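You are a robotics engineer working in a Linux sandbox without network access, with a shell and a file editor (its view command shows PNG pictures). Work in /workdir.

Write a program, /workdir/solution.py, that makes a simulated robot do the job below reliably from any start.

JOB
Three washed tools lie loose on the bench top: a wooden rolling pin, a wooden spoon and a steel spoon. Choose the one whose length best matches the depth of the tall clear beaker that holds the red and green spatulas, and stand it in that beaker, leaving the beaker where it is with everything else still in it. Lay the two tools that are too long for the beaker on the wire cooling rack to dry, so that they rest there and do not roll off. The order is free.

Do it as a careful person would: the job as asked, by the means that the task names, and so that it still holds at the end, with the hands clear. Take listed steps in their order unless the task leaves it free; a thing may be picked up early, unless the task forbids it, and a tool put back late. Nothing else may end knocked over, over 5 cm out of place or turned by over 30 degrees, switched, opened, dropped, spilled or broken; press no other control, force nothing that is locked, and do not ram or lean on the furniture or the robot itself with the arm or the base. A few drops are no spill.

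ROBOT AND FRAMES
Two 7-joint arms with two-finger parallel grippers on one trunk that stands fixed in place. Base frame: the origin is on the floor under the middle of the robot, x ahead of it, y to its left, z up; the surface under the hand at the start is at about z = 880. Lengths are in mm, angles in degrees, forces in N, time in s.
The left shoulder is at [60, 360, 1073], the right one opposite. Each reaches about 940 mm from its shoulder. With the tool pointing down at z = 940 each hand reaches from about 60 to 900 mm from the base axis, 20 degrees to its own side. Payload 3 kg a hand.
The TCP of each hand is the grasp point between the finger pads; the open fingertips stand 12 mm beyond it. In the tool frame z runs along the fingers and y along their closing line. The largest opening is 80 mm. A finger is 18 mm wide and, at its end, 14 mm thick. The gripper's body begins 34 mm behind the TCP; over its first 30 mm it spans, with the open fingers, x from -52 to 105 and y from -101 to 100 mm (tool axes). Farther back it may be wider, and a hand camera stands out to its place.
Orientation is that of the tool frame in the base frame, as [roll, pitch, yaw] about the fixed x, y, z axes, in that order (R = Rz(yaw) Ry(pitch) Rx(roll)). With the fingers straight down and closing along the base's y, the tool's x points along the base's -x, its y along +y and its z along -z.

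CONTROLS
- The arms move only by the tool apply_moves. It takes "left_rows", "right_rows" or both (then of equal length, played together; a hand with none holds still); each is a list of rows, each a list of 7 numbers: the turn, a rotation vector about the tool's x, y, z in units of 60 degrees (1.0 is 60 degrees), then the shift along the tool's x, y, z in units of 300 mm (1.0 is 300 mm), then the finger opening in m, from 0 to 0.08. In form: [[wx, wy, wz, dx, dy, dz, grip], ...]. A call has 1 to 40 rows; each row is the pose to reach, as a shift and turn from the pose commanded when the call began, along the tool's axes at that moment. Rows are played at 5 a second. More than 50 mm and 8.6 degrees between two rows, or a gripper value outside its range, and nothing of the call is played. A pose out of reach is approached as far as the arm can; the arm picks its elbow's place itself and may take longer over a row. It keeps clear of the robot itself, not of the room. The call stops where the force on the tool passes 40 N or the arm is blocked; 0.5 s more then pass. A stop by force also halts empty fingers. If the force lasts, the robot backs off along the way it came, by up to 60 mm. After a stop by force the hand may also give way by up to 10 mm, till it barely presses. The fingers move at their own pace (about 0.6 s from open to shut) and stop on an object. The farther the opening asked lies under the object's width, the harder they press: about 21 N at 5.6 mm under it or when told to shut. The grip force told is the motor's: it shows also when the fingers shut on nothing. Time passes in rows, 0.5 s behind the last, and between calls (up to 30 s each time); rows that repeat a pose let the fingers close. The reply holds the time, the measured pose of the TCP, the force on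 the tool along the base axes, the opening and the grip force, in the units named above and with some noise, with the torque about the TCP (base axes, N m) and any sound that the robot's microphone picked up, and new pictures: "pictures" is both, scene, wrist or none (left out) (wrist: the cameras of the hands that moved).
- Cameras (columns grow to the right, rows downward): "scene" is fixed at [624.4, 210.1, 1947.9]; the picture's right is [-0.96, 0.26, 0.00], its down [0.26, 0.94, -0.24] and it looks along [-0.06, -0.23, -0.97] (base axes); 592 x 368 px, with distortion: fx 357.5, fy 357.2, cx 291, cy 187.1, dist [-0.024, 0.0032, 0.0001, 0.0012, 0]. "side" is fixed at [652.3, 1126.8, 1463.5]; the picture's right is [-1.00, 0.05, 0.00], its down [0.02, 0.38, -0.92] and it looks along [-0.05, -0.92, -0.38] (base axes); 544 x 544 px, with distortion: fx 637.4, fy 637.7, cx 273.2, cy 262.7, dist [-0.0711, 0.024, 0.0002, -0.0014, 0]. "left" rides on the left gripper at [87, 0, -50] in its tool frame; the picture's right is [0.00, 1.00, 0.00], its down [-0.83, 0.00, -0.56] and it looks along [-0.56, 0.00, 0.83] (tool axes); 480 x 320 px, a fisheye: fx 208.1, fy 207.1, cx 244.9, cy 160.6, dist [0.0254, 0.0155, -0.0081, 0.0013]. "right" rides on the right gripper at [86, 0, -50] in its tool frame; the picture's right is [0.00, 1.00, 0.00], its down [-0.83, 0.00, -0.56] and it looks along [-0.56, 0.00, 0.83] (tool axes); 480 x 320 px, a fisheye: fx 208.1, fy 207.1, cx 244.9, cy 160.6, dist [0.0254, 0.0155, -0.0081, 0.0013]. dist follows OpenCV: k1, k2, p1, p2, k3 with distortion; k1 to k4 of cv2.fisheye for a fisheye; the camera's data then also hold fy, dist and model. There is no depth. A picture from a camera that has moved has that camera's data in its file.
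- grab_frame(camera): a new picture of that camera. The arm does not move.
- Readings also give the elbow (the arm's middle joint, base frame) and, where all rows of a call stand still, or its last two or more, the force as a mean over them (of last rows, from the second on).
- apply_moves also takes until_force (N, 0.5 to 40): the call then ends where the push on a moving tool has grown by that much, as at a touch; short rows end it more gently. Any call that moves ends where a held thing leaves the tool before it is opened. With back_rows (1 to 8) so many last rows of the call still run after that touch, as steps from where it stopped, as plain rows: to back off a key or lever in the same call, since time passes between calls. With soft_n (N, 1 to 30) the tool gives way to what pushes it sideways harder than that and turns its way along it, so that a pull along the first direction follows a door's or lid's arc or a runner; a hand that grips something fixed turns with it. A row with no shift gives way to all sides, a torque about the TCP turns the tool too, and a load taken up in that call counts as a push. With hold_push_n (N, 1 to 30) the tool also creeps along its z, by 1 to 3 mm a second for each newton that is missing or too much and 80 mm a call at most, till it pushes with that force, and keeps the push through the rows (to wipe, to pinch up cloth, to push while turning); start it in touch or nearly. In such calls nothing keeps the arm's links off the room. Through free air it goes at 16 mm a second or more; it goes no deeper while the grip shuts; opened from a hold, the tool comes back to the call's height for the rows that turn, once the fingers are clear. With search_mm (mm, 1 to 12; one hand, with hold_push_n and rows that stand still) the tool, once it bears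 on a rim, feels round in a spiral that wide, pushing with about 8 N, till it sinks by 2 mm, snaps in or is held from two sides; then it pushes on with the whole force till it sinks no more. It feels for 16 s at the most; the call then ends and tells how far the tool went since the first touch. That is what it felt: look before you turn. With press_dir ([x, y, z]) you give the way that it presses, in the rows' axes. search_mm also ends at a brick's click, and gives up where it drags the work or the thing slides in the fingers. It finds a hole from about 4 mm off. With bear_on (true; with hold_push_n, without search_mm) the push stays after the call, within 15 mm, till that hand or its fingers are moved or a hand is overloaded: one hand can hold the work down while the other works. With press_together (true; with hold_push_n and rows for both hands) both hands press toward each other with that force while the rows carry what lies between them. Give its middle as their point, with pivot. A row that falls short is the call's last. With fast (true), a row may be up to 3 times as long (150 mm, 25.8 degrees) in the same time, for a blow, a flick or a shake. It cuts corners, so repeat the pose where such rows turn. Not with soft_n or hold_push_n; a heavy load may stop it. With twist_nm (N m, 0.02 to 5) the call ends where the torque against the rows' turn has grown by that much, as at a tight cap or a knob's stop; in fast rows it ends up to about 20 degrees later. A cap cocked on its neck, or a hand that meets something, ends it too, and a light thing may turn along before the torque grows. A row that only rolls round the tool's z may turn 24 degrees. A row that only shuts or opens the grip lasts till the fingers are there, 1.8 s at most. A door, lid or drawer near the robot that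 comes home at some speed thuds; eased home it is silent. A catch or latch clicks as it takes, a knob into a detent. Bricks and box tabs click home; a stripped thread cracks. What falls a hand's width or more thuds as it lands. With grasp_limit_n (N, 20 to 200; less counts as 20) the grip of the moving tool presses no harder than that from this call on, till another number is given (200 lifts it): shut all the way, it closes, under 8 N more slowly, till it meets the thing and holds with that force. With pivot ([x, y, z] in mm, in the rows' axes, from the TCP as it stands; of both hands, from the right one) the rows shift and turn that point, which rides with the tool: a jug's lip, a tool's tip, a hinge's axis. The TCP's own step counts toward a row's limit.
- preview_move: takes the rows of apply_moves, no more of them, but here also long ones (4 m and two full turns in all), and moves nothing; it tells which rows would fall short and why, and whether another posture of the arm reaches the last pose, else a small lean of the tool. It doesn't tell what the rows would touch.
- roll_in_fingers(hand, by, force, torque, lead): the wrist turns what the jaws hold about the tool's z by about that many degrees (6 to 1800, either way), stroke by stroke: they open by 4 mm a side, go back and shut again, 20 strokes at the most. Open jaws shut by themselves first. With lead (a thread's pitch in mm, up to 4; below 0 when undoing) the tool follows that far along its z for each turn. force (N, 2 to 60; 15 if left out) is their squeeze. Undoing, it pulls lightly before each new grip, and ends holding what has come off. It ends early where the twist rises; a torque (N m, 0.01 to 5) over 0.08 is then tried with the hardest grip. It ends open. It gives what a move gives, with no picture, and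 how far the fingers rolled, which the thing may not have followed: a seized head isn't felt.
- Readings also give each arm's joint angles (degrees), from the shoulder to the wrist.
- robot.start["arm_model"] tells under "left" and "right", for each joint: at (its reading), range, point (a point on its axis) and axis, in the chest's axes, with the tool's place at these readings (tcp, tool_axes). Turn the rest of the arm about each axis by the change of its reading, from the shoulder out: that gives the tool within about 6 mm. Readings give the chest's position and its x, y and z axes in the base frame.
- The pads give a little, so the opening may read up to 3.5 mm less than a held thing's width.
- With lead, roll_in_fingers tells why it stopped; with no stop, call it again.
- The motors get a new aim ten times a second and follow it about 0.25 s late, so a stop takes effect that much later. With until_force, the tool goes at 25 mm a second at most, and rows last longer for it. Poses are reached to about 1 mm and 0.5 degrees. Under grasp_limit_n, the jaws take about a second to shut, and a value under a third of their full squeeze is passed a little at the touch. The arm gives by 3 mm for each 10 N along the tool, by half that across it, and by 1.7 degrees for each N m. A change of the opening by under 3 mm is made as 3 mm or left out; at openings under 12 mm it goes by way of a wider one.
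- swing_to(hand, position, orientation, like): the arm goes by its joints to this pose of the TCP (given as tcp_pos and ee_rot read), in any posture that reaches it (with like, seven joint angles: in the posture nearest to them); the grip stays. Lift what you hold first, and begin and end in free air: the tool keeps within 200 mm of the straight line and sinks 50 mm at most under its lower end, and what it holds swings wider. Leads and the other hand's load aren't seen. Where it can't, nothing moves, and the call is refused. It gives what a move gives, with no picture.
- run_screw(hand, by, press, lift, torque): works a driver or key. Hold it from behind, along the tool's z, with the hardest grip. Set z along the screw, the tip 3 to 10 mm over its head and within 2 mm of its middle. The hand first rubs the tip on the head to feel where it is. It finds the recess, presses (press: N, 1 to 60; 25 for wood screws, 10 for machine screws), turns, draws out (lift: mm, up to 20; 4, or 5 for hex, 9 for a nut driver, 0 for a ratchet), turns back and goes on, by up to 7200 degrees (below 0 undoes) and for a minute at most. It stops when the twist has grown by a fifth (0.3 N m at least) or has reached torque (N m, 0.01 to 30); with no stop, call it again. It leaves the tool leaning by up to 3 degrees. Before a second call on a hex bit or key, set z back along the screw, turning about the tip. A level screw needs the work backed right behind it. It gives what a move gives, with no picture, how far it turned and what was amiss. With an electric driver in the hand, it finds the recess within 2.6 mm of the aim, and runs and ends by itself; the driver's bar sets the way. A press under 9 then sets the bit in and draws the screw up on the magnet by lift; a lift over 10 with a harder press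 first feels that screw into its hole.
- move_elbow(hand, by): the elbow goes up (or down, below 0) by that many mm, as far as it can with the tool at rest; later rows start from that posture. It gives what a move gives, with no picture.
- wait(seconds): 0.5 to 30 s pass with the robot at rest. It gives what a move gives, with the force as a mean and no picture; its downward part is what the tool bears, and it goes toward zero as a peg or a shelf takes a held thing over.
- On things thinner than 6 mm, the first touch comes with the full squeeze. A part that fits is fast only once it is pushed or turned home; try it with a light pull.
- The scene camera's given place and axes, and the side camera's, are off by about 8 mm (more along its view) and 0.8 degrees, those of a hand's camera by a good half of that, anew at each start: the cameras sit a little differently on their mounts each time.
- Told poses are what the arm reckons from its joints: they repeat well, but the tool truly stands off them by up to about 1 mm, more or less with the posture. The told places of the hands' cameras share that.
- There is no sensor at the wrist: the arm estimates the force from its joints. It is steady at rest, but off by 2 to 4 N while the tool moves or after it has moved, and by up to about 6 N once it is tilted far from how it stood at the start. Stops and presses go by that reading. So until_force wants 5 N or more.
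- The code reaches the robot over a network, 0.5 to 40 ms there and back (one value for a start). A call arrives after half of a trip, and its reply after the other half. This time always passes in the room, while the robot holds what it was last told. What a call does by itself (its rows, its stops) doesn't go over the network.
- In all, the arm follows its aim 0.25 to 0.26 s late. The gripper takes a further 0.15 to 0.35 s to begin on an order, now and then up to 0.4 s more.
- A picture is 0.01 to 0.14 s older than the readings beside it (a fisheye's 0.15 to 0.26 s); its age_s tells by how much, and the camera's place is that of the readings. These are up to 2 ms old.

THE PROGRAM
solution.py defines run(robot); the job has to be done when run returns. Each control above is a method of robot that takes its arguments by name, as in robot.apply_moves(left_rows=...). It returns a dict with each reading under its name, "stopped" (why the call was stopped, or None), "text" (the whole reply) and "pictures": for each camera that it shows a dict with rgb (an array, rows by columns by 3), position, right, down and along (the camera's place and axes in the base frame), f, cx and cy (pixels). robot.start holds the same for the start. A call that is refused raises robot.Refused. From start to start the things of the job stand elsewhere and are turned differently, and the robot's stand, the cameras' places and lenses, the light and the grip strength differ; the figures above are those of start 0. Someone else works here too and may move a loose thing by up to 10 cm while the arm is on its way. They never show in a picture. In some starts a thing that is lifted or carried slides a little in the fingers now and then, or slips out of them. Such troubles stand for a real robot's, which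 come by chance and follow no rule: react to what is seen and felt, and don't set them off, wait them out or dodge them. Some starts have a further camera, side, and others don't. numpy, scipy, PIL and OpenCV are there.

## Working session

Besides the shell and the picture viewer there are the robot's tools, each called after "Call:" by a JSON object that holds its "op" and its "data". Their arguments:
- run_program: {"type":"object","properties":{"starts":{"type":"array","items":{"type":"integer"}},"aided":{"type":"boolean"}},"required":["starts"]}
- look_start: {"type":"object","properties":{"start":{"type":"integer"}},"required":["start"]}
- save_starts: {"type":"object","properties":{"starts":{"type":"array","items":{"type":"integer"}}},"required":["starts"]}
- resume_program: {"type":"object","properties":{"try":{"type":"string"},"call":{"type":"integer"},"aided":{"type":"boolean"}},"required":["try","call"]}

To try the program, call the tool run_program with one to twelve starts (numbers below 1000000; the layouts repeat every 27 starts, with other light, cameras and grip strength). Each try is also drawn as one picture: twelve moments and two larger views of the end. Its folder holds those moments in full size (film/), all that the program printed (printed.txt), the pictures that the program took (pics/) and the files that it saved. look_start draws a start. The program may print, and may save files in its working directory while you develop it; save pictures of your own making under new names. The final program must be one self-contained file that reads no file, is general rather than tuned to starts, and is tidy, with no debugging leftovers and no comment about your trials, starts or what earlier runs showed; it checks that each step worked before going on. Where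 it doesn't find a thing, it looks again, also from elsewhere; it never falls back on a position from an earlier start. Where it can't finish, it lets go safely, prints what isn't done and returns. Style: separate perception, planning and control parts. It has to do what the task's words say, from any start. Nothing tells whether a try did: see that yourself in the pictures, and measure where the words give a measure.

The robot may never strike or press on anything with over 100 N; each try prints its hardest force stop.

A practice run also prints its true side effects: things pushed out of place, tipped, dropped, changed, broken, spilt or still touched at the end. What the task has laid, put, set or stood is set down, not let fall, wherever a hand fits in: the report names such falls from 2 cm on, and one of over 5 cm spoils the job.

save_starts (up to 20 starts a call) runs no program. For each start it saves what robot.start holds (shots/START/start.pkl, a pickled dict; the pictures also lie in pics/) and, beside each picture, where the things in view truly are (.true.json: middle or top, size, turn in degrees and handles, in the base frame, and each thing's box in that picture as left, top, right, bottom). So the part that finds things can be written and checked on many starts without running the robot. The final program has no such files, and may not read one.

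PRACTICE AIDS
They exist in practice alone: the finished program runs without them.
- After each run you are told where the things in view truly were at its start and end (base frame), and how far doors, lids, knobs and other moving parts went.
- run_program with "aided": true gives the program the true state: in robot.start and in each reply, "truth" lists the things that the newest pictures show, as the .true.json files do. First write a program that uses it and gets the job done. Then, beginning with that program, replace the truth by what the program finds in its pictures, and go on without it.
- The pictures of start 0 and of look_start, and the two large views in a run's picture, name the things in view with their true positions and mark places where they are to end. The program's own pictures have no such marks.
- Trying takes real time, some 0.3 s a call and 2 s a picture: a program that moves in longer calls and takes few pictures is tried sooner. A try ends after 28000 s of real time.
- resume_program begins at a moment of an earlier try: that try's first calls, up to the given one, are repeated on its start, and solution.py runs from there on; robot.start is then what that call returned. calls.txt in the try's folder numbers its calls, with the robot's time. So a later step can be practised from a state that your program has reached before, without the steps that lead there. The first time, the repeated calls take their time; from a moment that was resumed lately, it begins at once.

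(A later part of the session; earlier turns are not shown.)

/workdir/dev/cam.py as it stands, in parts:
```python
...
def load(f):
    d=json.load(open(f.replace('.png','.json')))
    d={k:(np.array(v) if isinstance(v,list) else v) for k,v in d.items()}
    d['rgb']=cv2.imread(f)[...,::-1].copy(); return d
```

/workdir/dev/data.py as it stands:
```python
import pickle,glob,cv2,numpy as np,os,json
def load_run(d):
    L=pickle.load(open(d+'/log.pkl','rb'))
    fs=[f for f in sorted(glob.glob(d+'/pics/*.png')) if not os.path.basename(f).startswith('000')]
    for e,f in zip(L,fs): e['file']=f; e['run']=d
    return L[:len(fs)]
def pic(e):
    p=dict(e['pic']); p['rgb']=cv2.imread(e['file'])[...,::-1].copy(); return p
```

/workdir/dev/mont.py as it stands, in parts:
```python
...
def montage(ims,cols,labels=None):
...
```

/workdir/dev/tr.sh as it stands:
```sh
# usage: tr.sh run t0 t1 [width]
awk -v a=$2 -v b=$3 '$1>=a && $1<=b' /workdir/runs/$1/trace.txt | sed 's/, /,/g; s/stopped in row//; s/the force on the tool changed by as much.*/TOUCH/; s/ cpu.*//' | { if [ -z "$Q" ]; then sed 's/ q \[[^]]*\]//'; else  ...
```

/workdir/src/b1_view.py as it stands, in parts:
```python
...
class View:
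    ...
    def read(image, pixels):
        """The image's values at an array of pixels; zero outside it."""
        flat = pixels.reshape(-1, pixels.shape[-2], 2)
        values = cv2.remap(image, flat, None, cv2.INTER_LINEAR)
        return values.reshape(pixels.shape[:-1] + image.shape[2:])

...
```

Call:
{"op": "run_program", "data": {"starts": [1,2,3,4,5,6,7,8], "aided": true}}

```text
start 1: the program ran to its end; ended at 238 s after 179 calls; force stops 0; side effects: none; picture: runs/014_start1/film.png
truly, at the start (base frame, mm): spoon middle [340.0, -125.0, 889.0], turned 91.0 degrees; beaker top [890.0, 203.0, 884.0], turned -90.0 degrees; rolling pin middle [415.0, -410.0, 908.0], turned 6.0 degrees; rack top [790.0, -220.0, 898.0], turned -90.0 degrees; wooden spoon middle [388.0, -288.0, 888.0], turned 177.0 degrees; raw croissant middle [476.0, 114.0, 907.0]; raw croissant middle [686.0, 98.0, 908.0]; raw croissant middle [573.0, 221.0, 908.0]; raw croissant middle [410.0, 245.0, 909.0]; large baking tray middle [486.0, 239.0, 893.0], turned 1.0 degrees; stiff baking liner middle [486.0, 239.0, 882.0], turned 1.0 degrees; raw croissant middle [503.0, 360.0, 907.0]
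truly, at the end (base frame, mm): spoon middle [867.0, 205.0, 974.0], turned -48.0 degrees; beaker top [890.0, 203.0, 884.0], turned -90.0 degrees; rolling pin middle [793.0, -215.0, 926.0], turned 90.0 degrees; rack top [790.0, -220.0, 898.0], turned -90.0 degrees; wooden spoon middle [691.0, -221.0, 906.0], turned -89.0 degrees; cooling rack middle [790.0, -220.0, 889.0], turned -90.0 degrees; raw croissant middle [573.0, 221.0, 908.0]; raw croissant middle [503.0, 360.0, 907.0]; large baking tray middle [486.0, 239.0, 893.0], turned 1.0 degrees; raw croissant middle [476.0, 114.0, 907.0]; raw croissant middle [410.0, 245.0, 909.0]; stiff baking liner middle [486.0, 239.0, 882.0], turned 1.0 degrees; raw croissant middle [664.0, 364.0, 911.0]; raw croissant middle [686.0, 98.0, 908.0]; spatula middle [866.0, 235.0, 1008.0], turned -60.0 degrees
truly, parts that move: oven temperature dial turns from 0 (shut) to 260 (open) degrees: 0 at the start, 0 to 0 on the way, 0 at the end
Setback: the steel spoon is not where it seemed to be
time 237.5

start 2: the program ran to its end; ended at 1231 s after 1761 calls; force stops 0; side effects: none; picture: runs/014_start2/film.png
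truly, at the start (base frame, mm): spoon middle [395.0, -13.0, 889.0], turned 14.0 degrees; beaker top [890.0, 303.0, 884.0], turned -90.0 degrees; rolling pin middle [455.0, -303.0, 908.0], turned -90.0 degrees; rack top [759.0, -143.0, 898.0], turned 107.0 degrees; wooden spoon middle [284.0, -257.0, 888.0], turned -129.0 degrees; raw croissant middle [476.0, 214.0, 907.0]; cooling rack middle [759.0, -143.0, 889.0], turned 107.0 degrees; raw croissant middle [686.0, 198.0, 908.0]; raw croissant middle [573.0, 321.0, 908.0]; mouldy bun middle [924.0, -451.0, 898.0]; raw croissant middle [410.0, 344.0, 909.0]; large baking tray middle [487.0, 339.0, 893.0], turned 1.0 degrees; stiff baking liner middle [487.0, 339.0, 882.0], turned 1.0 degrees
truly, at the end (base frame, mm): spoon middle [868.0, 284.0, 977.0], turned 34.0 degrees; beaker top [890.0, 303.0, 884.0], turned -90.0 degrees; rolling pin middle [766.0, -136.0, 926.0], turned -74.0 degrees; rack top [759.0, -143.0, 898.0], turned 107.0 degrees; wooden spoon middle [284.0, -257.0, 888.0], turned -129.0 degrees; raw croissant middle [573.0, 321.0, 908.0]; raw croissant middle [476.0, 214.0, 907.0]; raw croissant middle [503.0, 460.0, 907.0]; large baking tray middle [487.0, 339.0, 893.0], turned 1.0 degrees; raw croissant middle [410.0, 344.0, 909.0]; stiff baking liner middle [487.0, 339.0, 882.0], turned 1.0 degrees; raw croissant middle [665.0, 464.0, 911.0]; raw croissant middle [686.0, 198.0, 908.0]; spatula middle [866.0, 335.0, 1008.0], turned -60.0 degrees
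truly, parts that move: oven temperature dial turns from 0 (shut) to 260 (open) degrees: 0 at the start, 0 to 0 on the way, 0 at the end
Setback: the wooden spoon does not keep still
Setback: the wooden spoon does not keep still
Setback: the wooden spoon does not keep still
Setback: the wooden spoon does not keep still
Setback: the wooden spoon does not keep still
Setback: the wooden spoon does not keep still
Setback: the wooden spoon does not keep still
Setback: the wooden spoon does not keep still
Setback: the wooden spoon does not keep still
Setback: the wooden spoon does not keep still
Setback: the wooden spoon does not keep still
Setback: the wooden spoon does not keep still
Setback: the wooden spoon does not keep still
Setback: the wooden spoon does not keep still
Setback: the wooden spoon does not keep still
Setback: the wooden spoon does not keep still
Setback: the wooden spoon does not keep still
Setback: the wooden spoon does not keep still
Setback: the wooden spoon does not keep still
Setback: the wooden spoon does not keep still
Setback: the wooden spoon does not keep still
Setback: the wooden spoon does not keep still
Setback: the wooden spoon does not keep still
Setback: the wooden spoon does not keep still
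Setback: the wooden spoon does not keep still
Setback: the wooden spoon does not keep still
Setback: the wooden spoon does not keep still
Not done: the wooden spoon is not known to be in its place.
time 1230.9

start 3: the program ran to its end; ended at 284 s after 250 calls; force stops 0; side effects: none; picture: runs/014_start3/film.png
truly, at the start (base frame, mm): spoon middle [450.0, 55.0, 889.0], turned -90.0 degrees; beaker top [890.0, 353.0, 884.0], turned -90.0 degrees; rolling pin middle [455.0, -253.0, 908.0], turned -90.0 degrees; rack top [754.0, -123.0, 898.0], turned -73.0 degrees; wooden spoon middle [400.0, -12.0, 888.0], turned -90.0 degrees; raw croissant middle [686.0, 248.0, 908.0]; raw croissant middle [476.0, 264.0, 907.0]; raw croissant middle [573.0, 371.0, 908.0]; large baking tray middle [486.0, 389.0, 893.0], turned 1.0 degrees; stiff baking liner middle [486.0, 389.0, 882.0], turned 1.0 degrees; spatula middle [866.0, 385.0, 1008.0], turned -60.0 degrees; raw croissant middle [410.0, 395.0, 909.0]; spatula middle [911.0, 320.0, 1008.0], turned 122.0 degrees; tool beaker middle [890.0, 353.0, 966.0], turned -90.0 degrees; bowl scraper middle [891.0, 352.0, 938.0], turned 32.0 degrees; raw croissant middle [664.0, 514.0, 911.0]
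truly, at the end (base frame, mm): spoon middle [871.0, 333.0, 977.0], turned 39.0 degrees; beaker top [890.0, 353.0, 884.0], turned -90.0 degrees; rolling pin middle [765.0, -116.0, 926.0], turned -72.0 degrees; rack top [754.0, -123.0, 898.0], turned -73.0 degrees; wooden spoon middle [681.0, -145.0, 906.0], turned -72.0 degrees; cooling rack middle [754.0, -123.0, 889.0], turned -73.0 degrees; raw croissant middle [573.0, 371.0, 908.0]; raw croissant middle [476.0, 264.0, 907.0]; raw croissant middle [503.0, 510.0, 907.0]; large baking tray middle [486.0, 389.0, 893.0], turned 1.0 degrees; raw croissant middle [410.0, 395.0, 909.0]; stiff baking liner middle [486.0, 389.0, 882.0], turned 1.0 degrees; raw croissant middle [664.0, 514.0, 911.0]; raw croissant middle [686.0, 248.0, 908.0]; spatula middle [866.0, 385.0, 1008.0], turned -60.0 degrees
truly, parts that move: oven temperature dial turns from 0 (shut) to 260 (open) degrees: 0 at the start, 0 to 0 on the way, 0 at the end
Setback: nothing bore the tool where it was to lie
Setback: the wooden spoon is not where it seemed to be
time 284.1

start 4: the program ran to its end; ended at 539 s after 351 calls; force stops 0; side effects: none; picture: runs/014_start4/film.png
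truly, at the start (base frame, mm): spoon middle [488.0, -36.0, 889.0], turned 112.0 degrees; beaker top [890.0, 353.0, 884.0], turned -90.0 degrees; rolling pin middle [474.0, -389.0, 908.0], turned -13.0 degrees; rack top [790.0, -70.0, 898.0], turned -90.0 degrees; wooden spoon middle [309.0, -11.0, 888.0], turned 112.0 degrees; raw croissant middle [476.0, 264.0, 907.0]; raw croissant middle [686.0, 248.0, 908.0]; raw croissant middle [573.0, 371.0, 908.0]; large baking tray middle [487.0, 389.0, 893.0], turned 1.0 degrees; stiff baking liner middle [487.0, 389.0, 882.0], turned 1.0 degrees; raw croissant middle [410.0, 394.0, 909.0]; raw croissant middle [503.0, 510.0, 907.0]; spatula middle [866.0, 385.0, 1008.0], turned -60.0 degrees; raw croissant middle [665.0, 514.0, 911.0]; spatula middle [911.0, 320.0, 1008.0], turned 122.0 degrees; tool beaker middle [890.0, 353.0, 966.0], turned -90.0 degrees
truly, at the end (base frame, mm): spoon middle [866.0, 345.0, 976.0], turned -9.0 degrees; beaker top [890.0, 353.0, 884.0], turned -90.0 degrees; rolling pin middle [802.0, -73.0, 926.0], turned 89.0 degrees; rack top [790.0, -70.0, 898.0], turned -90.0 degrees; wooden spoon middle [710.0, -80.0, 906.0], turned -90.0 degrees; cooling rack middle [790.0, -70.0, 889.0], turned -90.0 degrees; raw croissant middle [573.0, 371.0, 908.0]; raw croissant middle [503.0, 510.0, 907.0]; raw croissant middle [476.0, 264.0, 907.0]; large baking tray middle [487.0, 389.0, 893.0], turned 1.0 degrees; raw croissant middle [410.0, 394.0, 909.0]; stiff baking liner middle [487.0, 389.0, 882.0], turned 1.0 degrees; raw croissant middle [665.0, 514.0, 911.0]; raw croissant middle [686.0, 248.0, 908.0]; spatula middle [866.0, 385.0, 1008.0], turned -60.0 degrees
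truly, parts that move: oven temperature dial turns from 0 (shut) to 260 (open) degrees: 0 at the start, 0 to 0 on the way, 0 at the end
Setback: 74.1 hand_over the arm was blocked
Setback: 147.0 hand_over the arm was blocked (forearm on something outside)
Setback: 219.5 hand_over the arm was blocked (forearm on something outside)
Setback: no place for the wooden spoon is in reach
time 539.1

start 5: the program ran to its end; ended at 578 s after 241 calls; force stops 0; side effects: none; picture: runs/014_start5/film.png
truly, at the start (base frame, mm): spoon middle [359.0, -226.0, 889.0], turned 6.0 degrees; beaker top [940.0, 253.0, 884.0], turned -90.0 degrees; rolling pin middle [577.0, -501.0, 908.0], turned -2.0 degrees; rack top [875.0, -223.0, 898.0], turned 98.0 degrees; wooden spoon middle [605.0, -233.0, 888.0], turned -91.0 degrees; raw croissant middle [526.0, 164.0, 907.0]; raw croissant middle [623.0, 271.0, 908.0]; raw croissant middle [736.0, 148.0, 908.0]; raw croissant middle [460.0, 295.0, 909.0]; large baking tray middle [536.0, 289.0, 893.0], turned 1.0 degrees; stiff baking liner middle [536.0, 289.0, 882.0], turned 1.0 degrees; raw croissant middle [553.0, 410.0, 907.0]; raw croissant middle [714.0, 414.0, 911.0]; oven temperature dial middle [339.0, -755.0, 884.0], turned to 0.0 degrees (shut 0.0, open 260.0); spatula middle [916.0, 285.0, 1008.0], turned -60.0 degrees
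truly, at the end (base frame, mm): spoon middle [642.0, 90.0, 905.0], turned -72.0 degrees; beaker top [940.0, 253.0, 884.0], turned -90.0 degrees; rolling pin middle [892.0, -220.0, 926.0], turned 98.0 degrees; rack top [875.0, -223.0, 898.0], turned 98.0 degrees; wooden spoon middle [798.0, -235.0, 906.0], turned -82.0 degrees; raw croissant middle [623.0, 271.0, 908.0]; raw croissant middle [460.0, 295.0, 909.0]; raw croissant middle [526.0, 164.0, 907.0]; large baking tray middle [536.0, 289.0, 893.0], turned 1.0 degrees; raw croissant middle [553.0, 410.0, 907.0]; stiff baking liner middle [536.0, 289.0, 882.0], turned 1.0 degrees; raw croissant middle [714.0, 414.0, 911.0]; raw croissant middle [736.0, 148.0, 908.0]
truly, parts that move: oven temperature dial turns from 0 (shut) to 260 (open) degrees: 0 at the start, 0 to 0 on the way, 0 at the end
Setback: 105.5 stand_in_beaker the held thing left the tool
Setback: a tool is nowhere in view
Setback: a tool is nowhere in view
Setback: a tool is nowhere in view
Not done: the steel spoon is not known to be in its place.
time 577.9

start 6: the program ran to its end; ended at 435 s after 180 calls; force stops 0; side effects: none; picture: runs/014_start6/film.png
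truly, at the start (base frame, mm): spoon middle [562.0, -113.0, 889.0], turned -112.0 degrees; beaker top [890.0, 253.0, 884.0], turned -90.0 degrees; rolling pin middle [436.0, -392.0, 908.0], turned -18.0 degrees; rack top [790.0, -170.0, 898.0], turned -90.0 degrees; wooden spoon middle [297.0, -113.0, 888.0], turned -117.0 degrees; raw croissant middle [476.0, 164.0, 907.0]; raw croissant middle [686.0, 148.0, 908.0]; raw croissant middle [573.0, 271.0, 908.0]; large baking tray middle [486.0, 289.0, 893.0], turned 1.0 degrees; stiff baking liner middle [486.0, 289.0, 882.0], turned 1.0 degrees; raw croissant middle [410.0, 295.0, 909.0]; raw croissant middle [503.0, 410.0, 907.0]; spatula middle [866.0, 285.0, 1008.0], turned -60.0 degrees; raw croissant middle [664.0, 414.0, 911.0]; spatula middle [911.0, 220.0, 1008.0], turned 122.0 degrees; tool beaker middle [890.0, 253.0, 966.0], turned -90.0 degrees
truly, at the end (base frame, mm): spoon middle [868.0, 256.0, 974.0], turned -45.0 degrees; beaker top [890.0, 253.0, 884.0], turned -90.0 degrees; rolling pin middle [801.0, -170.0, 926.0], turned 90.0 degrees; rack top [790.0, -170.0, 898.0], turned -90.0 degrees; wooden spoon middle [297.0, -113.0, 888.0], turned -117.0 degrees; cooling rack middle [790.0, -170.0, 889.0], turned -90.0 degrees; raw croissant middle [686.0, 148.0, 908.0]; raw croissant middle [573.0, 271.0, 908.0]; raw croissant middle [476.0, 164.0, 907.0]; raw croissant middle [503.0, 410.0, 907.0]; large baking tray middle [486.0, 289.0, 893.0], turned 1.0 degrees; raw croissant middle [410.0, 295.0, 909.0]; stiff baking liner middle [486.0, 289.0, 882.0], turned 1.0 degrees; raw croissant middle [664.0, 414.0, 911.0]; spatula middle [911.0, 220.0, 1008.0], turned 122.0 degrees; spatula middle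 [866.0, 285.0, 1008.0], turned -60.0 degrees
truly, parts that move: oven temperature dial turns from 0 (shut) to 260 (open) degrees: 0 at the start, 0 to 0 on the way, 0 at the end
Setback: the steel spoon is not where it seemed to be
Setback: a tool is nowhere in view
time 435.2

start 7: the program ran to its end; ended at 207 s after 145 calls; force stops 0; side effects: none; picture: runs/014_start7/film.png
truly, at the start (base frame, mm): spoon middle [450.0, -45.0, 889.0], turned -90.0 degrees; beaker top [890.0, 253.0, 884.0], turned -90.0 degrees; rolling pin middle [548.0, -395.0, 908.0], turned -98.0 degrees; rack top [846.0, -220.0, 898.0], turned -96.0 degrees; wooden spoon middle [336.0, -209.0, 888.0], turned 103.0 degrees; raw croissant middle [686.0, 148.0, 908.0]; spatula middle [866.0, 285.0, 1008.0], turned -60.0 degrees; raw croissant middle [573.0, 271.0, 908.0]; spatula middle [911.0, 220.0, 1008.0], turned 122.0 degrees; tool beaker middle [890.0, 253.0, 966.0], turned -90.0 degrees; raw croissant middle [476.0, 164.0, 907.0]; bowl scraper middle [891.0, 252.0, 938.0], turned 32.0 degrees; large baking tray middle [486.0, 289.0, 893.0], turned 1.0 degrees; stiff baking liner middle [486.0, 289.0, 882.0], turned 1.0 degrees; raw croissant middle [664.0, 414.0, 911.0]; raw croissant middle [410.0, 295.0, 909.0]
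truly, at the end (base frame, mm): spoon middle [869.0, 232.0, 977.0], turned 39.0 degrees; beaker top [890.0, 253.0, 884.0], turned -90.0 degrees; rolling pin middle [864.0, -224.0, 926.0], turned -96.0 degrees; rack top [846.0, -220.0, 898.0], turned -96.0 degrees; wooden spoon middle [773.0, -209.0, 906.0], turned 84.0 degrees; cooling rack middle [846.0, -220.0, 889.0], turned -96.0 degrees; raw croissant middle [573.0, 271.0, 908.0]; mouldy bun middle [924.0, -501.0, 898.0]; raw croissant middle [503.0, 410.0, 907.0]; raw croissant middle [476.0, 164.0, 907.0]; large baking tray middle [486.0, 289.0, 893.0], turned 1.0 degrees; raw croissant middle [410.0, 295.0, 909.0]; stiff baking liner middle [486.0, 289.0, 882.0], turned 1.0 degrees; raw croissant middle [664.0, 414.0, 911.0]; raw croissant middle [686.0, 148.0, 908.0]; spatula middle [866.0, 285.0, 1008.0], turned -60.0 degrees
truly, parts that move: oven temperature dial turns from 0 (shut) to 260 (open) degrees: 0 at the start, 0 to 0 on the way, 0 at the end
time 207.2

start 8: the program ran to its end; ended at 241 s after 158 calls; force stops 0; side effects: none; picture: runs/014_start8/film.png
truly, at the start (base frame, mm): spoon middle [600.0, -86.0, 889.0], turned -168.0 degrees; beaker top [940.0, 253.0, 884.0], turned -90.0 degrees; rolling pin middle [421.0, -417.0, 908.0], turned 24.0 degrees; rack top [840.0, -170.0, 898.0], turned -90.0 degrees; wooden spoon middle [450.0, -112.0, 888.0], turned -90.0 degrees; baking ring middle [385.0, 663.0, 912.0], turned -90.0 degrees; raw cinnamon swirl middle [385.0, 662.0, 904.0]; raw croissant middle [341.0, 438.0, 908.0]; baking ring middle [430.0, 766.0, 912.0], turned -90.0 degrees; raw cinnamon swirl middle [430.0, 767.0, 901.0]; baking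 tray middle [372.0, 761.0, 893.0], turned -90.0 degrees; stiff baking liner middle [372.0, 761.0, 882.0], turned -90.0 degrees; raw croissant middle [553.0, 410.0, 907.0]; raw chocolate roll middle [646.0, 674.0, 908.0]; baking ring middle [355.0, 856.0, 912.0], turned -90.0 degrees; raw cinnamon swirl middle [356.0, 856.0, 903.0]
truly, at the end (base frame, mm): spoon middle [918.0, 234.0, 977.0], turned 31.0 degrees; beaker top [940.0, 253.0, 884.0], turned -90.0 degrees; rolling pin middle [856.0, -163.0, 926.0], turned 90.0 degrees; rack top [840.0, -170.0, 898.0], turned -90.0 degrees; wooden spoon middle [762.0, -167.0, 906.0], turned -90.0 degrees; cooling rack middle [840.0, -170.0, 889.0], turned -90.0 degrees; raw croissant middle [623.0, 271.0, 908.0]; raw croissant middle [460.0, 295.0, 909.0]; raw croissant middle [526.0, 164.0, 907.0]; large baking tray middle [536.0, 289.0, 893.0], turned 1.0 degrees; raw croissant middle [553.0, 410.0, 907.0]; stiff baking liner middle [536.0, 289.0, 882.0], turned 1.0 degrees; raw croissant middle [714.0, 414.0, 911.0]; raw croissant middle [736.0, 148.0, 908.0]
truly, parts that move: oven temperature dial turns from 0 (shut) to 260 (open) degrees: 0 at the start, 0 to 0 on the way, 0 at the end
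time 240.9
```

```bash
cd /workdir && python3 dev/rep.py 014 | cut -c1-420; echo; grep -n "woo" runs/014_start2/trace.txt | sed -n '3,7p' | cut -c1-200; sh dev/tr.sh 014_start2 150 190 150 | grep -v ' L ' | head -40
```

```text
1 spot0.64 bk34.9/0.70[-2.9,-1.1] bk34.9/0.61[-2.0,-0.7] ste~6.1 ste~inf ste~inf ste~inf ste~5.9 Gr5.3 up0.72 Gl2.3 up0.93 new0.16 new0.45 Gr55.2 dn14 Gr9.9 dn14 X0
2 spot0.63 bk35.9/0.70[1.8,-0.9] bk32.1/0.63[0.4,-1.2] Gr6.2 dn14 Gr5.7 up0.61 Gl2.4 up0.92 new0.60 Gr55.1 dn14 woo~6.9 woo~6.8 woo~7.5 woo~7.4 woo~6.3 woo~5.5 woo~6.5 woo~7.3 woo~7.6 woo~7.1 woo~7.3 woo~6.4 woo~6.5 woo~6.8 woo~6.7 woo~6.9 woo~7.2 woo~7.3 woo~6.2 woo~6.4 woo~6.6 woo~6.5 woo~6.3 woo~7.4 woo~7.4 woo~6.7 woo~6.8 woo~7.1 woo~7.1 woo~7.3 woo~6.4 woo~6.7 woo~6.2 woo~7.2 woo~7.7 woo~6.9 woo~7.2 woo~7.2 woo~
3 spot0.62 bk37.8/0.70[1.4,-1.6] bk36.7/0.63[2.7,-0.7] Gr6.3 up0.59 Gl3.8 up0.93 low9 new0.58 Gr55.3 dn9 Gr10.5 RACKMOVED dn14 woo~inf woo~inf woo~inf Gr10.1 dn14 X3
4 spot0.68 bk37.9/0.71[-0.2,-0.1] bk40.3/0.50[-0.3,0.1] T? T? Gr5.7 dn14 T? T? Gr6.0 dn15 T? T? Gr5.9 dn15 T? T? Gr55.2 dn15 T? T? T? T? T? T? woo~6.6 Gr10.0 RACKMOVED dn13 Gr6.0 up0.61 Gl2.6 up0.94 new0.18 new0.79 X50
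5 spot0.57 bk37.3/0.68[0.3,-3.0] bk36.2/0.64[2.1,-2.6] Gr6.2 dn14 ste~5.9 Gr6.0 up0.62 Gl2.6 new0.08 new0.16 T? T? T? T? T? T? Gr55.4 dn14 T? T? T? T? T? T? Gr10.0 dn14 T? T? T? T? T? T? T? T? T? T? T? T? T? T? T? T? T? T? X8
6 spot0.63 bk34.7/0.69[0.9,-1.9] bk33.2/0.64[0.2,-1.9] T? T? T? T? T? T? ste~inf ste~inf ste~inf T? T? T? T? T? T? Gr6.1 up0.59 Gl2.7 up0.92 new0.07 new0.49 T? T? T? T? T? T? Gr55.3 dn14 T? T? T? T? T? T? T? T? T? T? T? T? X0
7 spot0.67 bk36.1/0.70[0.9,-0.7] bk35.4/0.65[0.4,-0.9] Gr5.9 up0.52 Gl2.7 up0.94 new0.44 Gr55.4 dn14 R? Gr10.0 dn14 R? X0
8 spot0.62 bk37.7/0.71[2.3,1.1] bk30.8/0.62[0.6,0.7] T? T? T? ste~8.9 Gr6.1 up0.53 Gl2.7 up0.96 new0.54 Gr55.5 dn14 Gr10.3 dn14 X0

110:143.5 E tools True rol [450, -301, 880] yaw 90 p 0 s 0.90 err [-2.4, -5.4, 0.1] | woo [281, -256, 880] yaw 231 p 0 s 0.87 err [1.1, -3.3, 0.3] cpu 3.3
141:188.8 E tools True rol [759, -131, 898] yaw 106 p 0 s 0.78 err [-6.4, -5.8, 0.1] | woo [280, -254, 880] yaw 231 p 0 s 0.87 err [0.0, -4.7, 0.4] cpu 3.2
145:195.6 E track woo moved 3.7 [283, -256, 880] yaw 231 p 0 s 0.86 err [0.1, -1.0, 0.4] cpu 0.2
148:197.8 E track woo moved 6.9 [292, -246, 880] yaw 231 p 0 s 0.72 err [-13.6, -1.2, 0.4] cpu 0.8
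152:201.3 E track woo moved 6.8 [283, -256, 880] yaw 231 p 0 s 0.85 err [-0.1, -1.0, 0.4] cpu 0.1
150.6 M inspect r [450,-341,1056] 90 -12 0 e [0,0,-1] F [2,-1,1] w 79.9 
150.6 E track rol moved 4.8 [453,-308,880] yaw 90 p 0 s 0.82 err [4.7,-2.3,0.2]
152.3 M aim r [453,-358,986] 90 -6 0 e [0,-1,0] F [1,-1,0] w 79.9 
152.3 E track rol moved 1.3 [454,-306,880] yaw 90 p 0 s 0.56 err [3.2,-1.2,0.2]
154.8 M pick r [454,-306,978] 90 0 0 e [0,1,0] F [-1,-2,1] w 79.9 
158.1 M pick r [454,-306,912] 90 0 0 e [0,0,0] F [1,0,1] w 79.9 
159.6 M pick r [454,-306,906] 90 0 0 e [0,0,0] F [1,1,0] w 79.9 
161.3 G r 0.0 w 55.1
162.5 M carry r [454,-306,912] 90 0 0 e [0,0,-2] F [2,0,-5] w 55.1 
165.6 M carry r [571,-243,912] 96 0 0 e [1,1,2] F [1,-1,-5] w 55.1 
166.9 M carry r [571,-243,938] 96 0 0 e [0,-1,0] F [2,1,-4] w 55.1 
171.4 M carry r [767,-138,938] 107 0 0 e [1,0,-1] F [2,0,-4] w 55.1 
171.4 E rack_moved False [755,-141,880] yaw 107 p 0 s 0.45
172.8 M set_down r [767,-138,930] 107 0 0 e [0,1,0] F [1,0,-4] w 55.1 
174.6 M set_down r [767,-138,910] 107 0 0 e [1,-1,14] F [1,0,-2] w 55.1  6 (right hand): TOUCH
175.5 M set_down r [767,-139,925] 107 0 0 e [0,0,-1] F [2,-1,-4] w 55.1 
177.2 G r 68.0 w 68.3
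179.3 M withdraw_right r [767,-139,995] 107 0 0 e [0,0,0] F [0,-1,2] w 68.3 
180.6 M withdraw_right r [767,-139,1080] 107 0 0 e [0,1,0] F [1,0,0] w 68.3 
184.3 M withdraw_right r [450,-265,1220] 0 -10 0 e [0,1,0] F [2,0,0] w 68.3 
185.2 M survey l [560,325,1270] 0 10 0 e [0,0,0] F [1,0,1] w 79.7 
186.6 M survey r [430,-175,1260] 0 -16 0 e [0,0,0] F [2,-1,-2] w 79.9 
188.8 M survey r [700,-175,1230] 0 -4 0 e [-1,0,0] F [1,-2,2] w 79.9 
188.8 E rack True [754,-141,880] yaw 107 p 0 s 0.42 err [2.9,4.1,-0.3]
188.8 E tools True rol [759,-131,898] yaw 106 p 0 s 0.78 err [-6.4,-5.8,0.1] | woo [280,-254,880] yaw 231 p 0 s 0.87 err [0.0,-4.7,0.4]
188.8 X reachable_grasp r [309,-218,895] 231 10 0
```

```bash
cd /workdir && grep ' E tools\| E track' runs/014_start6/trace.txt | sed 's/, /,/g; s/ cpu.*//' | cut -c1-230
```

```text
21.5 E tools False rol [432,-393,880] yaw 162 p 0 s 0.75 err [-3.3,-1.8,-0.3] | ste [560,-119,880] yaw 246 p 0 s 0.56 err [6.4,0.3,-1.9]
34.1 E tools False rol [432,-393,880] yaw 162 p 0 s 0.75 err [-3.3,-1.7,-0.3] | ste [564,-116,880] yaw 247 p 0 s 0.54 err [2.4,3.2,-1.2]
44.2 E tools False rol [434,-393,880] yaw 162 p 0 s 0.70 err [-1.6,-1.4,-0.3] | woo [301,-112,880] yaw 245 p 0 s 0.48 err [-3.1,3.3,2.0] | ste [563,-119,880] yaw 247 p 0 s 0.54 err [5.1,2.7,-0.7]
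56.5 E tools False rol [434,-393,880] yaw 162 p 0 s 0.73 err [-1.7,-1.5,-0.4] | ste [562,-118,880] yaw 248 p 0 s 0.55 err [4.8,2.4,-0.3]
69.1 E tools False rol [434,-393,880] yaw 162 p 0 s 0.73 err [-1.7,-1.5,-0.4] | ste [563,-118,880] yaw 248 p 0 s 0.61 err [4.4,2.4,0.4]
69.1 E tools False rol [434,-393,880] yaw 162 p 0 s 0.73 err [-1.7,-1.5,-0.4] | ste [563,-118,880] yaw 248 p 0 s 0.61 err [4.4,2.4,0.4]
90.9 E track ste moved 3.7 [561,-115,880] yaw 248 p 0 s 0.72 err [2.3,-0.4,-0.3]
92.5 E track ste moved inf [561,-115,880] yaw 248 p 0 s 0.72 err [46.8,-43.6,-7.3]
95.4 E track ste moved inf [561,-115,880] yaw 248 p 0 s 0.72 err [46.8,-43.6,-7.3]
97.1 E track ste moved inf [561,-115,880] yaw 248 p 0 s 0.72 err [46.8,-43.6,-7.3]
109.3 E tools False rol [433,-392,880] yaw 162 p 0 s 0.76 err [-2.5,-1.2,-0.3] | ste [613,-87,880] yaw 255 p 0 s 0.55 err [5.7,-0.1,0.4]
116.2 E tools False rol [433,-392,880] yaw 162 p 0 s 0.74 err [-3.1,-1.0,-0.2] | ste [616,-87,880] yaw 254 p 0 s 0.57 err [5.6,2.1,-1.2]
124.4 E tools False rol [436,-393,880] yaw 162 p 0 s 0.70 err [0.4,-0.8,-0.3] | woo [303,-112,880] yaw 245 p 0 s 0.47 err [-3.2,5.0,1.9] | ste [616,-87,880] yaw 254 p 0 s 0.57 err [5.7,2.1,-1.2]
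134.3 E tools False rol [435,-393,880] yaw 162 p 0 s 0.72 err [-0.4,-0.9,-0.3] | ste [615,-87,880] yaw 254 p 0 s 0.56 err [5.7,1.9,-1.4]
144.9 E tools False rol [435,-393,880] yaw 162 p 0 s 0.72 err [-0.4,-0.9,-0.3] | ste [615,-86,880] yaw 254 p 0 s 0.61 err [5.2,1.4,-1.2]
144.9 E tools False rol [435,-393,880] yaw 162 p 0 s 0.72 err [-0.4,-0.9,-0.3] | ste [615,-86,880] yaw 254 p 0 s 0.61 err [5.2,1.4,-1.2]
164.9 E track ste moved 1.8 [615,-84,880] yaw 254 p 0 s 0.59 err [2.5,0.6,-1.4]
166.4 E track ste moved 2.4 [616,-83,880] yaw 255 p 0 s 0.63 err [1.5,1.5,-0.0]
235.2 E tools False rol [433,-393,880] yaw 162 p 0 s 0.76 err [-2.2,-1.5,-0.4]
242.1 E tools False rol [434,-392,880] yaw 162 p 0 s 0.74 err [-2.3,-1.0,-0.3]
250.6 E tools False rol [436,-393,880] yaw 162 p 0 s 0.69 err [0.8,-1.1,-0.2]
260.9 E tools False rol [435,-393,880] yaw 162 p 0 s 0.71 err [-0.3,-1.0,-0.3]
272.0 E tools False rol [435,-393,880] yaw 162 p 0 s 0.71 err [-0.7,-1.1,-0.3]
272.0 E tools False rol [435,-393,880] yaw 162 p 0 s 0.71 err [-0.7,-1.1,-0.3]
294.6 E track rol moved 0.7 [436,-393,880] yaw 161 p 0 s 0.74 err [0.3,-1.0,-0.5]
296.4 E track rol moved 1.3 [435,-392,880] yaw 162 p 0 s 0.57 err [-1.4,-0.3,-0.3]
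337.8 E tools False woo [838,-156,898] yaw 270 p 0 s 0.53 err [-206.8,501.3,27.4]
344.5 E tools False woo [839,-145,898] yaw 267 p 0 s 0.50 err [-217.7,497.7,24.1]
352.6 E tools False woo [839,-145,898] yaw 267 p 0 s 0.50 err [-217.7,497.7,24.1]
363.1 E tools False woo [839,-145,898] yaw 267 p 0 s 0.50 err [-217.7,497.7,24.1]
373.8 E tools False woo [839,-185,898] yaw 91 p 0 s 0.47 err [-181.7,515.8,-151.9]
373.8 E tools False woo [839,-185,898] yaw 91 p 0 s 0.47 err [-181.7,515.8,-151.9]
401.0 E tools False rol [798,-170,898] yaw 90 p 0 s 0.54 err [-0.0,3.3,-0.5] | woo [836,-170,898] yaw 91 p 0 s 0.49 err [-194.1,505.9,-152.4]
408.1 E tools False rol [798,-172,898] yaw 89 p 0 s 0.46 err [-2.4,3.2,-0.5] | woo [840,-142,898] yaw 267 p 0 s 0.51 err [-220.4,496.7,24.5]
416.7 E tools False rol [798,-172,898] yaw 89 p 0 s 0.46 err [-2.4,3.2,-0.5] | woo [840,-142,898] yaw 267 p 0 s 0.50 err [-220.4,496.7,24.5]
425.7 E tools False rol [798,-172,898] yaw 89 p 0 s 0.46 err [-2.4,3.2,-0.5] | woo [840,-142,898] yaw 267 p 0 s 0.51 err [-220.4,496.7,24.5]
435.2 E tools False rol [798,-170,898] yaw 89 p 0 s 0.55 err [0.1,2.6,-0.5] | woo [840,-184,898] yaw 92 p 0 s 0.46 err [-183.0,516.2,-151.4]
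435.2 E tools False rol [798,-170,898] yaw 89 p 0 s 0.55 err [0.1,2.6,-0.5] | woo [840,-184,898] yaw 92 p 0 s 0.46 err [-183.0,516.2,-151.4]
```

```bash
cd /workdir && cat > dev/pics.py <<'EOF'
import sys; sys.path.insert(0,'/workdir/dev')
from data import *; from mont import montage
ims=[];lab=[]
for a in sys.argv[3:]:
    r,idx=a.split(':'); L=load_run('/workdir/runs/'+r)
    for i in idx.split(','):
        e=L[int(i)]; im=cv2.imread(e['file']); ims.append(cv2.resize(im,None,fx=float(sys.argv[2]),fy=float(sys.argv[2]),interpolation=cv2.INTER_CUBIC)); lab.append('%s %s %s t%s'%(r[-7:],i,e['tag'],e['t']))
cv2.imwrite('/tmp/m.png',montage(ims,int(sys.argv[1]),lab))
EOF
grep ' L ' runs/014_start6/trace.txt | tail -8; grep ' L ' runs/014_start4/trace.txt | sed -n '8,12p';  grep ' L ' runs/014_start2/trace.txt | awk '$1>195 && $1<199'
```

```text
373.8 L 48 r survey
395.9 L 49 l survey
397.3 L 50 r survey
401.0 L 51 r survey
408.1 L 52 r survey
416.7 L 53 r survey
425.7 L 54 r survey
435.2 L 55 r survey
15.2 L 7 l survey
17.0 L 8 r survey
19.6 L 9 r survey
32.4 L 10 r survey
41.8 L 11 r survey
195.6 L 31 r inspect
197.8 L 32 r aim
```

```bash
cd /workdir && python3 dev/pics.py 3 1 014_start6:50,51,53 014_start4:8,9 014_start2:32
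```

```text
(no output)
```

View /tmp/m.png

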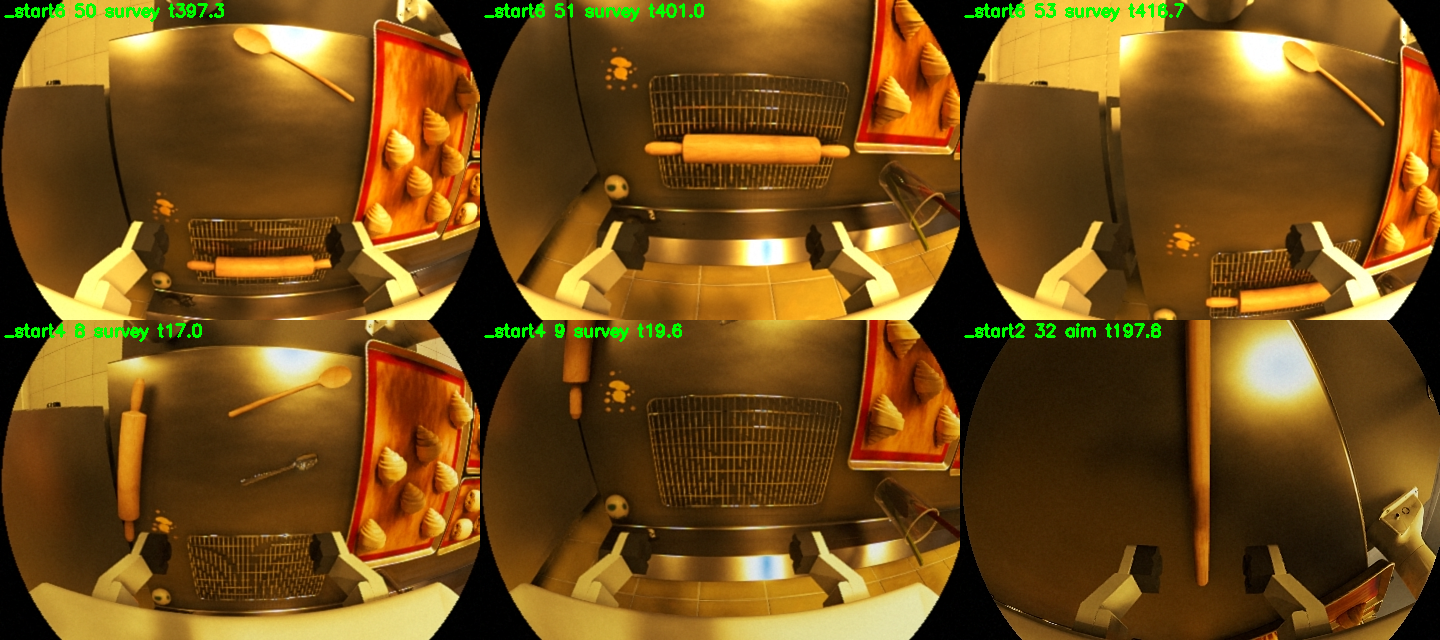

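```bash
cd /workdir && grep -H "left the tool\|slipped" runs/*/printed.txt | cut -c1-150; Q=1 sh dev/tr.sh 014_start4 66 75 260 | grep -v ' L '; Q=1 sh dev/tr.sh 014_start4 140 148 260 | grep ' M '; echo; sh dev/tr.sh 014_start3 185 215 170 | grep -v ' L '; grep -n "rack_moved\|E rack " runs/014_start4/trace.txt | tail -6 | cut -c1-150
```

```text
runs/009_start5/printed.txt:STOP 32.2 turn_on_bench stopped in row 4 (right hand): the held thing left the tool; the commanded pose is now the measure
runs/009_start5/printed.txt:steel spoon: stopped in row 4 (right hand): the held thing left the tool; the commanded pose is now the measured one
runs/009_start5/printed.txt:STOP 86.9 pick stopped in row 4 (right hand): the held thing left the tool; the commanded pose is now the measured one
runs/009_start5/printed.txt:steel spoon: stopped in row 4 (right hand): the held thing left the tool; the commanded pose is now the measured one
runs/009_start5/printed.txt:STOP 113.0 pick stopped in row 4 (right hand): the held thing left the tool; the commanded pose is now the measured one
runs/009_start5/printed.txt:steel spoon: stopped in row 4 (right hand): the held thing left the tool; the commanded pose is now the measured one
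runs/009_start5/printed.txt:STOP 147.3 hand_over stopped in row 5 (right hand): the held thing left the tool; the commanded pose is now the measured o
runs/009_start5/printed.txt:steel spoon: stopped in row 5 (right hand): the held thing left the tool; the commanded pose is now the measured one
runs/009_start5/printed.txt:STOP 278.4 lay_on_rack stopped in row 5 (right hand): the held thing left the tool; the commanded pose is now the measured
runs/009_start5/printed.txt:rolling pin: stopped in row 5 (right hand): the held thing left the tool; the commanded pose is now the measured one
runs/010_start26/printed.txt:rolling pin: 93.3 lay_on_rack the held thing left the tool
runs/010_start26/printed.txt:wooden spoon: 118.1 pick the held thing left the tool
runs/010_start3/printed.txt:steel spoon: 25.2 pick the held thing left the tool
runs/010_start3/printed.txt:steel spoon: 51.4 hand_over the held thing left the tool
runs/010_start9/printed.txt:steel spoon: 27.2 hand_over the held thing left the tool
runs/010_start9/printed.txt:wooden spoon: 137.5 lay_on_rack the held thing left the tool
runs/010_start9/printed.txt:wooden spoon: 164.1 lay_on_rack the held thing left the tool
runs/010_start9/printed.txt:wooden spoon: 191.4 lay_on_rack the held thing left the tool
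runs/010_start9/printed.txt:rolling pin: 250.6 lay_on_rack the held thing left the tool
runs/014_start5/printed.txt:Setback: 105.5 stand_in_beaker the held thing left the tool
74.1 M hand_over r [580,19,1095] 90 70 0 e [-2,4,2] q [-48,44,87,122,43,25,-103] F [0,3,1] w 5.9  13 (right hand): the arm was blocked; the commanded pose is now the measured one
147.0 M hand_over r [580,19,1095] 90 70 0 e [0,1,-14] q [-47,46,86,121,4,26,-68] F [2,2,1] w 6.0  12 (right hand): the arm was blocked (forearm on something outside); the commanded pose is now the measured one

185.3 M set_down r [545,-134,902] 108 0 0 e [0,0,0] F [-1,0,1] w 10.5 
186.2 M put_back r [545,-134,902] 108 0 0 e [0,0,0] F [0,0,1] w 10.5 
187.5 M carry r [545,-134,930] 108 0 0 e [-1,0,0] F [-1,-1,-1] w 10.5 
189.4 M carry r [440,-146,930] 108 0 0 e [1,-1,0] F [0,-1,0] w 10.5 
190.5 M carry r [440,-146,903] 108 0 0 e [0,1,0] F [1,-1,1] w 10.5 
192.1 M carry r [418,-80,903] 98 0 4 e [0,-1,1] F [1,-2,1] w 10.5 
193.3 M carry r [418,-80,930] 98 0 4 e [0,1,0] F [0,0,1] w 10.5 
194.8 M carry r [401,-27,930] 91 0 8 e [0,0,0] F [0,-2,-1] w 10.5 
197.3 M set_down r [401,-27,903] 91 0 8 e [0,0,0] F [2,-1,1] w 10.5 
198.9 M set_down r [401,-27,884] 91 0 8 e [0,1,14] F [0,0,1] w 10.1  6 (right hand): TOUCH
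199.9 M set_down r [401,-26,899] 91 0 8 e [0,0,0] F [-1,0,1] w 10.1 
201.6 G r 25.0 w 25.2
203.9 M withdraw_right r [411,-26,968] 91 0 8 e [0,0,0] F [-1,-1,0] w 25.2 
205.2 M withdraw_right r [411,-26,1080] 91 0 8 e [0,1,0] F [-1,0,0] w 25.2 
208.7 M withdraw_right r [450,-216,1220] 0 -10 0 e [-1,1,0] F [-1,1,0] w 25.2 
209.6 M survey l [560,374,1270] 0 10 0 e [0,0,0] F [0,-2,-1] w 79.8 
211.5 M survey r [430,-126,1260] 0 -16 0 e [0,0,0] F [-1,0,0] w 79.4 
213.6 M survey r [700,-126,1230] 0 -4 0 e [0,1,0] F [-1,0,1] w 79.4 
213.6 E rack True [754,-120,880] yaw 108 p 0 s 0.39 err [-3.2,0.6,1.0]
213.6 E tools True rol [763,-112,898] yaw 108 p 0 s 0.74 err [-4.5,-0.8,0.2] | woo [397,-8,880] yaw 272 p 0 s 0.86 err [-3.9,0.2,0.6]
210:351.0 E rack True [787, -75, 880] yaw 90 p 0 s 0.37 err [5.3, -3.4, 0.1] cpu 0.5
214:364.9 E rack True [787, -75, 880] yaw 90 p 0 s 0.37 err [5.3, -3.4, 0.1] cpu 0.6
218:379.6 E rack True [787, -73, 880] yaw 90 p 0 s 0.38 err [3.3, -2.9, 0.0] cpu 0.4
236:434.6 E rack_moved True [847, -126, 880] yaw 90 p 0 s 0.30 cpu 2.3
276:456.5 E rack True [786, -70, 880] yaw 90 p 0 s 0.36 err [-0.1, -3.8, 0.5] cpu 1.4
331:539.1 E rack True [786, -78, 880] yaw 90 p 0 s 0.37 err [7.7, -3.6, 0.1] cpu 0.3
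```

```bash
cd /workdir && for s in 1 2 3 4 5 6 7 8; do grep "hand_over r" runs/014_start$s/trace.txt | awk '/, 970\]|, 1095\]/' | grep -v "w 29\|w 30" | sed 's/, /,/g; s/ M hand_over r//; s/ e \[[^]]*\]//; s/ F .*//' | tr '\n' '|' | sed "s/^/$s: /"; echo; done; cat dev/kin.py | head -50
```

```text
1: 76.3 [290,-127,970] -85 0 0 q [8,-40,42,164,32,52,106]|84.8 [580,-127,1095] 90 90 0 q [-8,9,12,126,91,87,-136]|
2: 85.5 [447,-15,970] 134 0 0 q [16,3,25,132,-1,46,-91]|89.8 [580,-35,1095] 90 90 0 q [-8,12,23,123,97,76,-136]|
3: 43.6 [450,48,970] 90 0 0 q [16,11,31,122,-7,49,-39]|47.8 [580,14,1095] 90 90 0 q [-26,20,50,120,96,64,-137]|
4: 65.4 [484,-29,970] -68 -20 0 q [5,5,29,130,25,43,84]|74.1 [580,19,1095] 90 70 0 q [-48,44,87,122,43,25,-103]|139.0 [485,-29,970] -69 -20 0 q [-8,7,42,130,22,43,86]|147.0 [580,19,1095] 90 70 0 q [-47,46,86,121,4,26,-68]|211.8 [483,-30,970] -69 -20 0 q [3,6,31,130,25,44,84]|219.5 [580,19,1095] 90 70 0 q [-48,47,88,123,37,22,-99]|475.2 [483,-30,970] -70 -20 0 q [19,5,15,131,27,44,84]|482.8 [580,19,1095] 90 70 0 q [-17,12,44,118,81,52,-121]|
5: 85.7 [367,-181,970] 156 0 0 q [28,-25,2,161,1,45,-127]|91.2 [580,-86,1095] 90 90 0 q [4,10,4,126,96,84,-135]|
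6: 174.6 [615,-88,970] 75 0 0 q [-3,21,31,110,-13,53,-40]|178.4 [580,-84,1095] 90 90 0 q [-26,12,37,125,92,78,-136]|
7: 45.2 [450,-52,970] 90 0 0 q [17,-1,21,135,1,45,-52]|49.3 [580,-82,1095] 90 90 0 q [-6,10,15,125,95,81,-135]|
8: 82.1 [593,-87,970] 12 0 0 q [9,16,19,114,-7,51,19]|87.9 [580,-83,1095] 90 90 0 q [-22,11,32,125,92,79,-136]|
import numpy as np
from scipy.spatial.transform import Rotation
from scipy.optimize import least_squares
def rod(a,t):
    K=np.array([[0,-a[2],a[1]],[a[2],0,-a[0]],[-a[1],a[0],0]]); return np.eye(3)+np.sin(t)*K+(1-np.cos(t))*K@K
class Kin:
    def __init__(s,start,side):
        m=start['arm_model'][side]; c=np.array(start['chest position'])
        s.q0=np.radians(m['at']); s.lim=np.radians(m['range']); s.pt=np.array(m['point'])+c
        s.ax=np.array(m['axis']); s.ax/=np.linalg.norm(s.ax,axis=1,keepdims=True)
        s.p=np.array(m['tcp'])+c; s.R=np.array(m['tool_axes']).T
    def fk(s,q):
        R=np.eye(3);t=np.zeros(3);P=[];A=[]
        for i in range(7):
            P.append(R@s.pt[i]+t);A.append(R@s.ax[i])
            Q=rod(s.ax[i],q[i]-s.q0[i]); t=t+R@(s.pt[i]-Q@s.pt[i]); R=R@Q
        return R@s.p+t,R@s.R,np.array(P),np.array(A)
    def ik(s,p,R,q,it=60,w=0.15):
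        q=q.copy(); mid=s.lim.mean(1); half=np.ptp(s.lim,axis=1)/2
        for k in range(it):
            t,Q,P,A=s.fk(q)
            e=np.r_[(p-t)/300,Rotation.from_matrix(R@Q.T).as_rotvec()]
            J=np.vstack([np.cross(A,t-P).T/300,A.T])
            Ji=J.T@np.linalg.inv(J@J.T+1e-3*np.eye(6))
            x=(q-mid)/half
            g=-w*(x**5*2+0.15*x*np.array([1,0,1,0,0,0,0])) if k<it-12 else 0*x
            d=Ji@e+(np.eye(7)-Ji@J)@g
            q=np.clip(q+d*min(1,0.4/np.abs(d).max()),s.lim[:,0],s.lim[:,1])
        t,Q,P,A=s.fk(q)
        err=np.linalg.norm(p-t)+100*Rotation.from_matrix(R@Q.T).magnitude()
        return q,err,np.degrees(np.minimum(q-s.lim[:,0],s.lim[:,1]-q).min()),P
    def best(s,p,R):
        out=[]
        for q7 in (-130,-30,70):
          for q5 in (-70,0,70):
            r=s.ik(np.array(p,float),R,np.radians([10,20,0,100,q5,50,q7]))
            if r[1]<1.5: out.append(r)
        return max(out,key=lambda r:r[2]) if out else None
```

```bash
cd /workdir && cat > dev/elb.py <<'EOF'
import sys,glob,re,pickle,numpy as np
sys.path.insert(0,'/workdir/dev'); from kin import Kin
st=pickle.load(open('/workdir/shots/0/start.pkl','rb')); K=Kin(st,'right')
for d in sorted(glob.glob('/workdir/runs/%s_*'%sys.argv[1]),key=lambda d:int(d.split('start')[1])):
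    T=open(d+'/trace.txt').read().splitlines()
    edge=[float(l.split()[4]) for l in T if ' E trays' in l][-1]; R=[]
    for l in T:
        w=l.split()
        if w[1]=='M' and w[3]=='r':
            q=np.radians(eval(re.search(r' q (\[.*?\])',l).group(1))); t,Q,P,A=K.fk(q)
            pts=np.vstack([np.linspace(P[3],P[5],12),np.linspace(P[5],t,6)])
            dist=np.hypot(np.maximum(290-pts[:,0],0),np.maximum(pts[:,1]-(edge-755),0))
            R.append((round(dist.min()),w[0],w[2],np.round(P[3]).astype(int).tolist(),round(P[3][2])))
    R.sort(); print(d[-7:],edge,[r[:4] for r in R[:2]],'lowest elbow',min(r[4] for r in R))
print(np.round(np.degrees(K.lim)).tolist())
EOF
python3 dev/elb.py 014
```

```text
_start1 23.0 [(284, '97.4', 'hand_over', [162, -382, 1382]), (318, '146.2', 'inspect', [-47, -342, 1381])] lowest elbow 1234
_start2 115.0 [(280, '102.3', 'hand_over', [158, -363, 1384]), (280, '152.3', 'aim', [30, -365, 1398])] lowest elbow 1243
_start3 164.0 [(227, '47.8', 'hand_over', [230, -372, 1352]), (230, '59.2', 'hand_over', [212, -374, 1362])] lowest elbow 1244
_start4 169.0 [(109, '219.5', 'hand_over', [277, -478, 1286]), (114, '147.0', 'hand_over', [278, -473, 1288])] lowest elbow 1195
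_start5 64.0 [(185, '188.8', 'pick', [160, -391, 1382]), (192, '192.1', 'pick', [195, -402, 1368])] lowest elbow 1156
_start6 66.0 [(284, '191.4', 'hand_over', [160, -380, 1383]), (293, '302.9', 'pick', [70, -353, 1399])] lowest elbow 1211
_start7 68.0 [(236, '112.9', 'aim', [119, -371, 1394]), (253, '111.2', 'inspect', [92, -363, 1398])] lowest elbow 1208
_start8 67.0 [(249, '151.7', 'aim', [-39, -363, 1384]), (256, '150.0', 'inspect', [-43, -360, 1383])] lowest elbow 1203
[[-164.0, 164.0], [-99.0, 99.0], [-164.0, 164.0], [6.0, 174.0], [-164.0, 164.0], [-33.0, 179.0], [-209.0, 119.0]]
```

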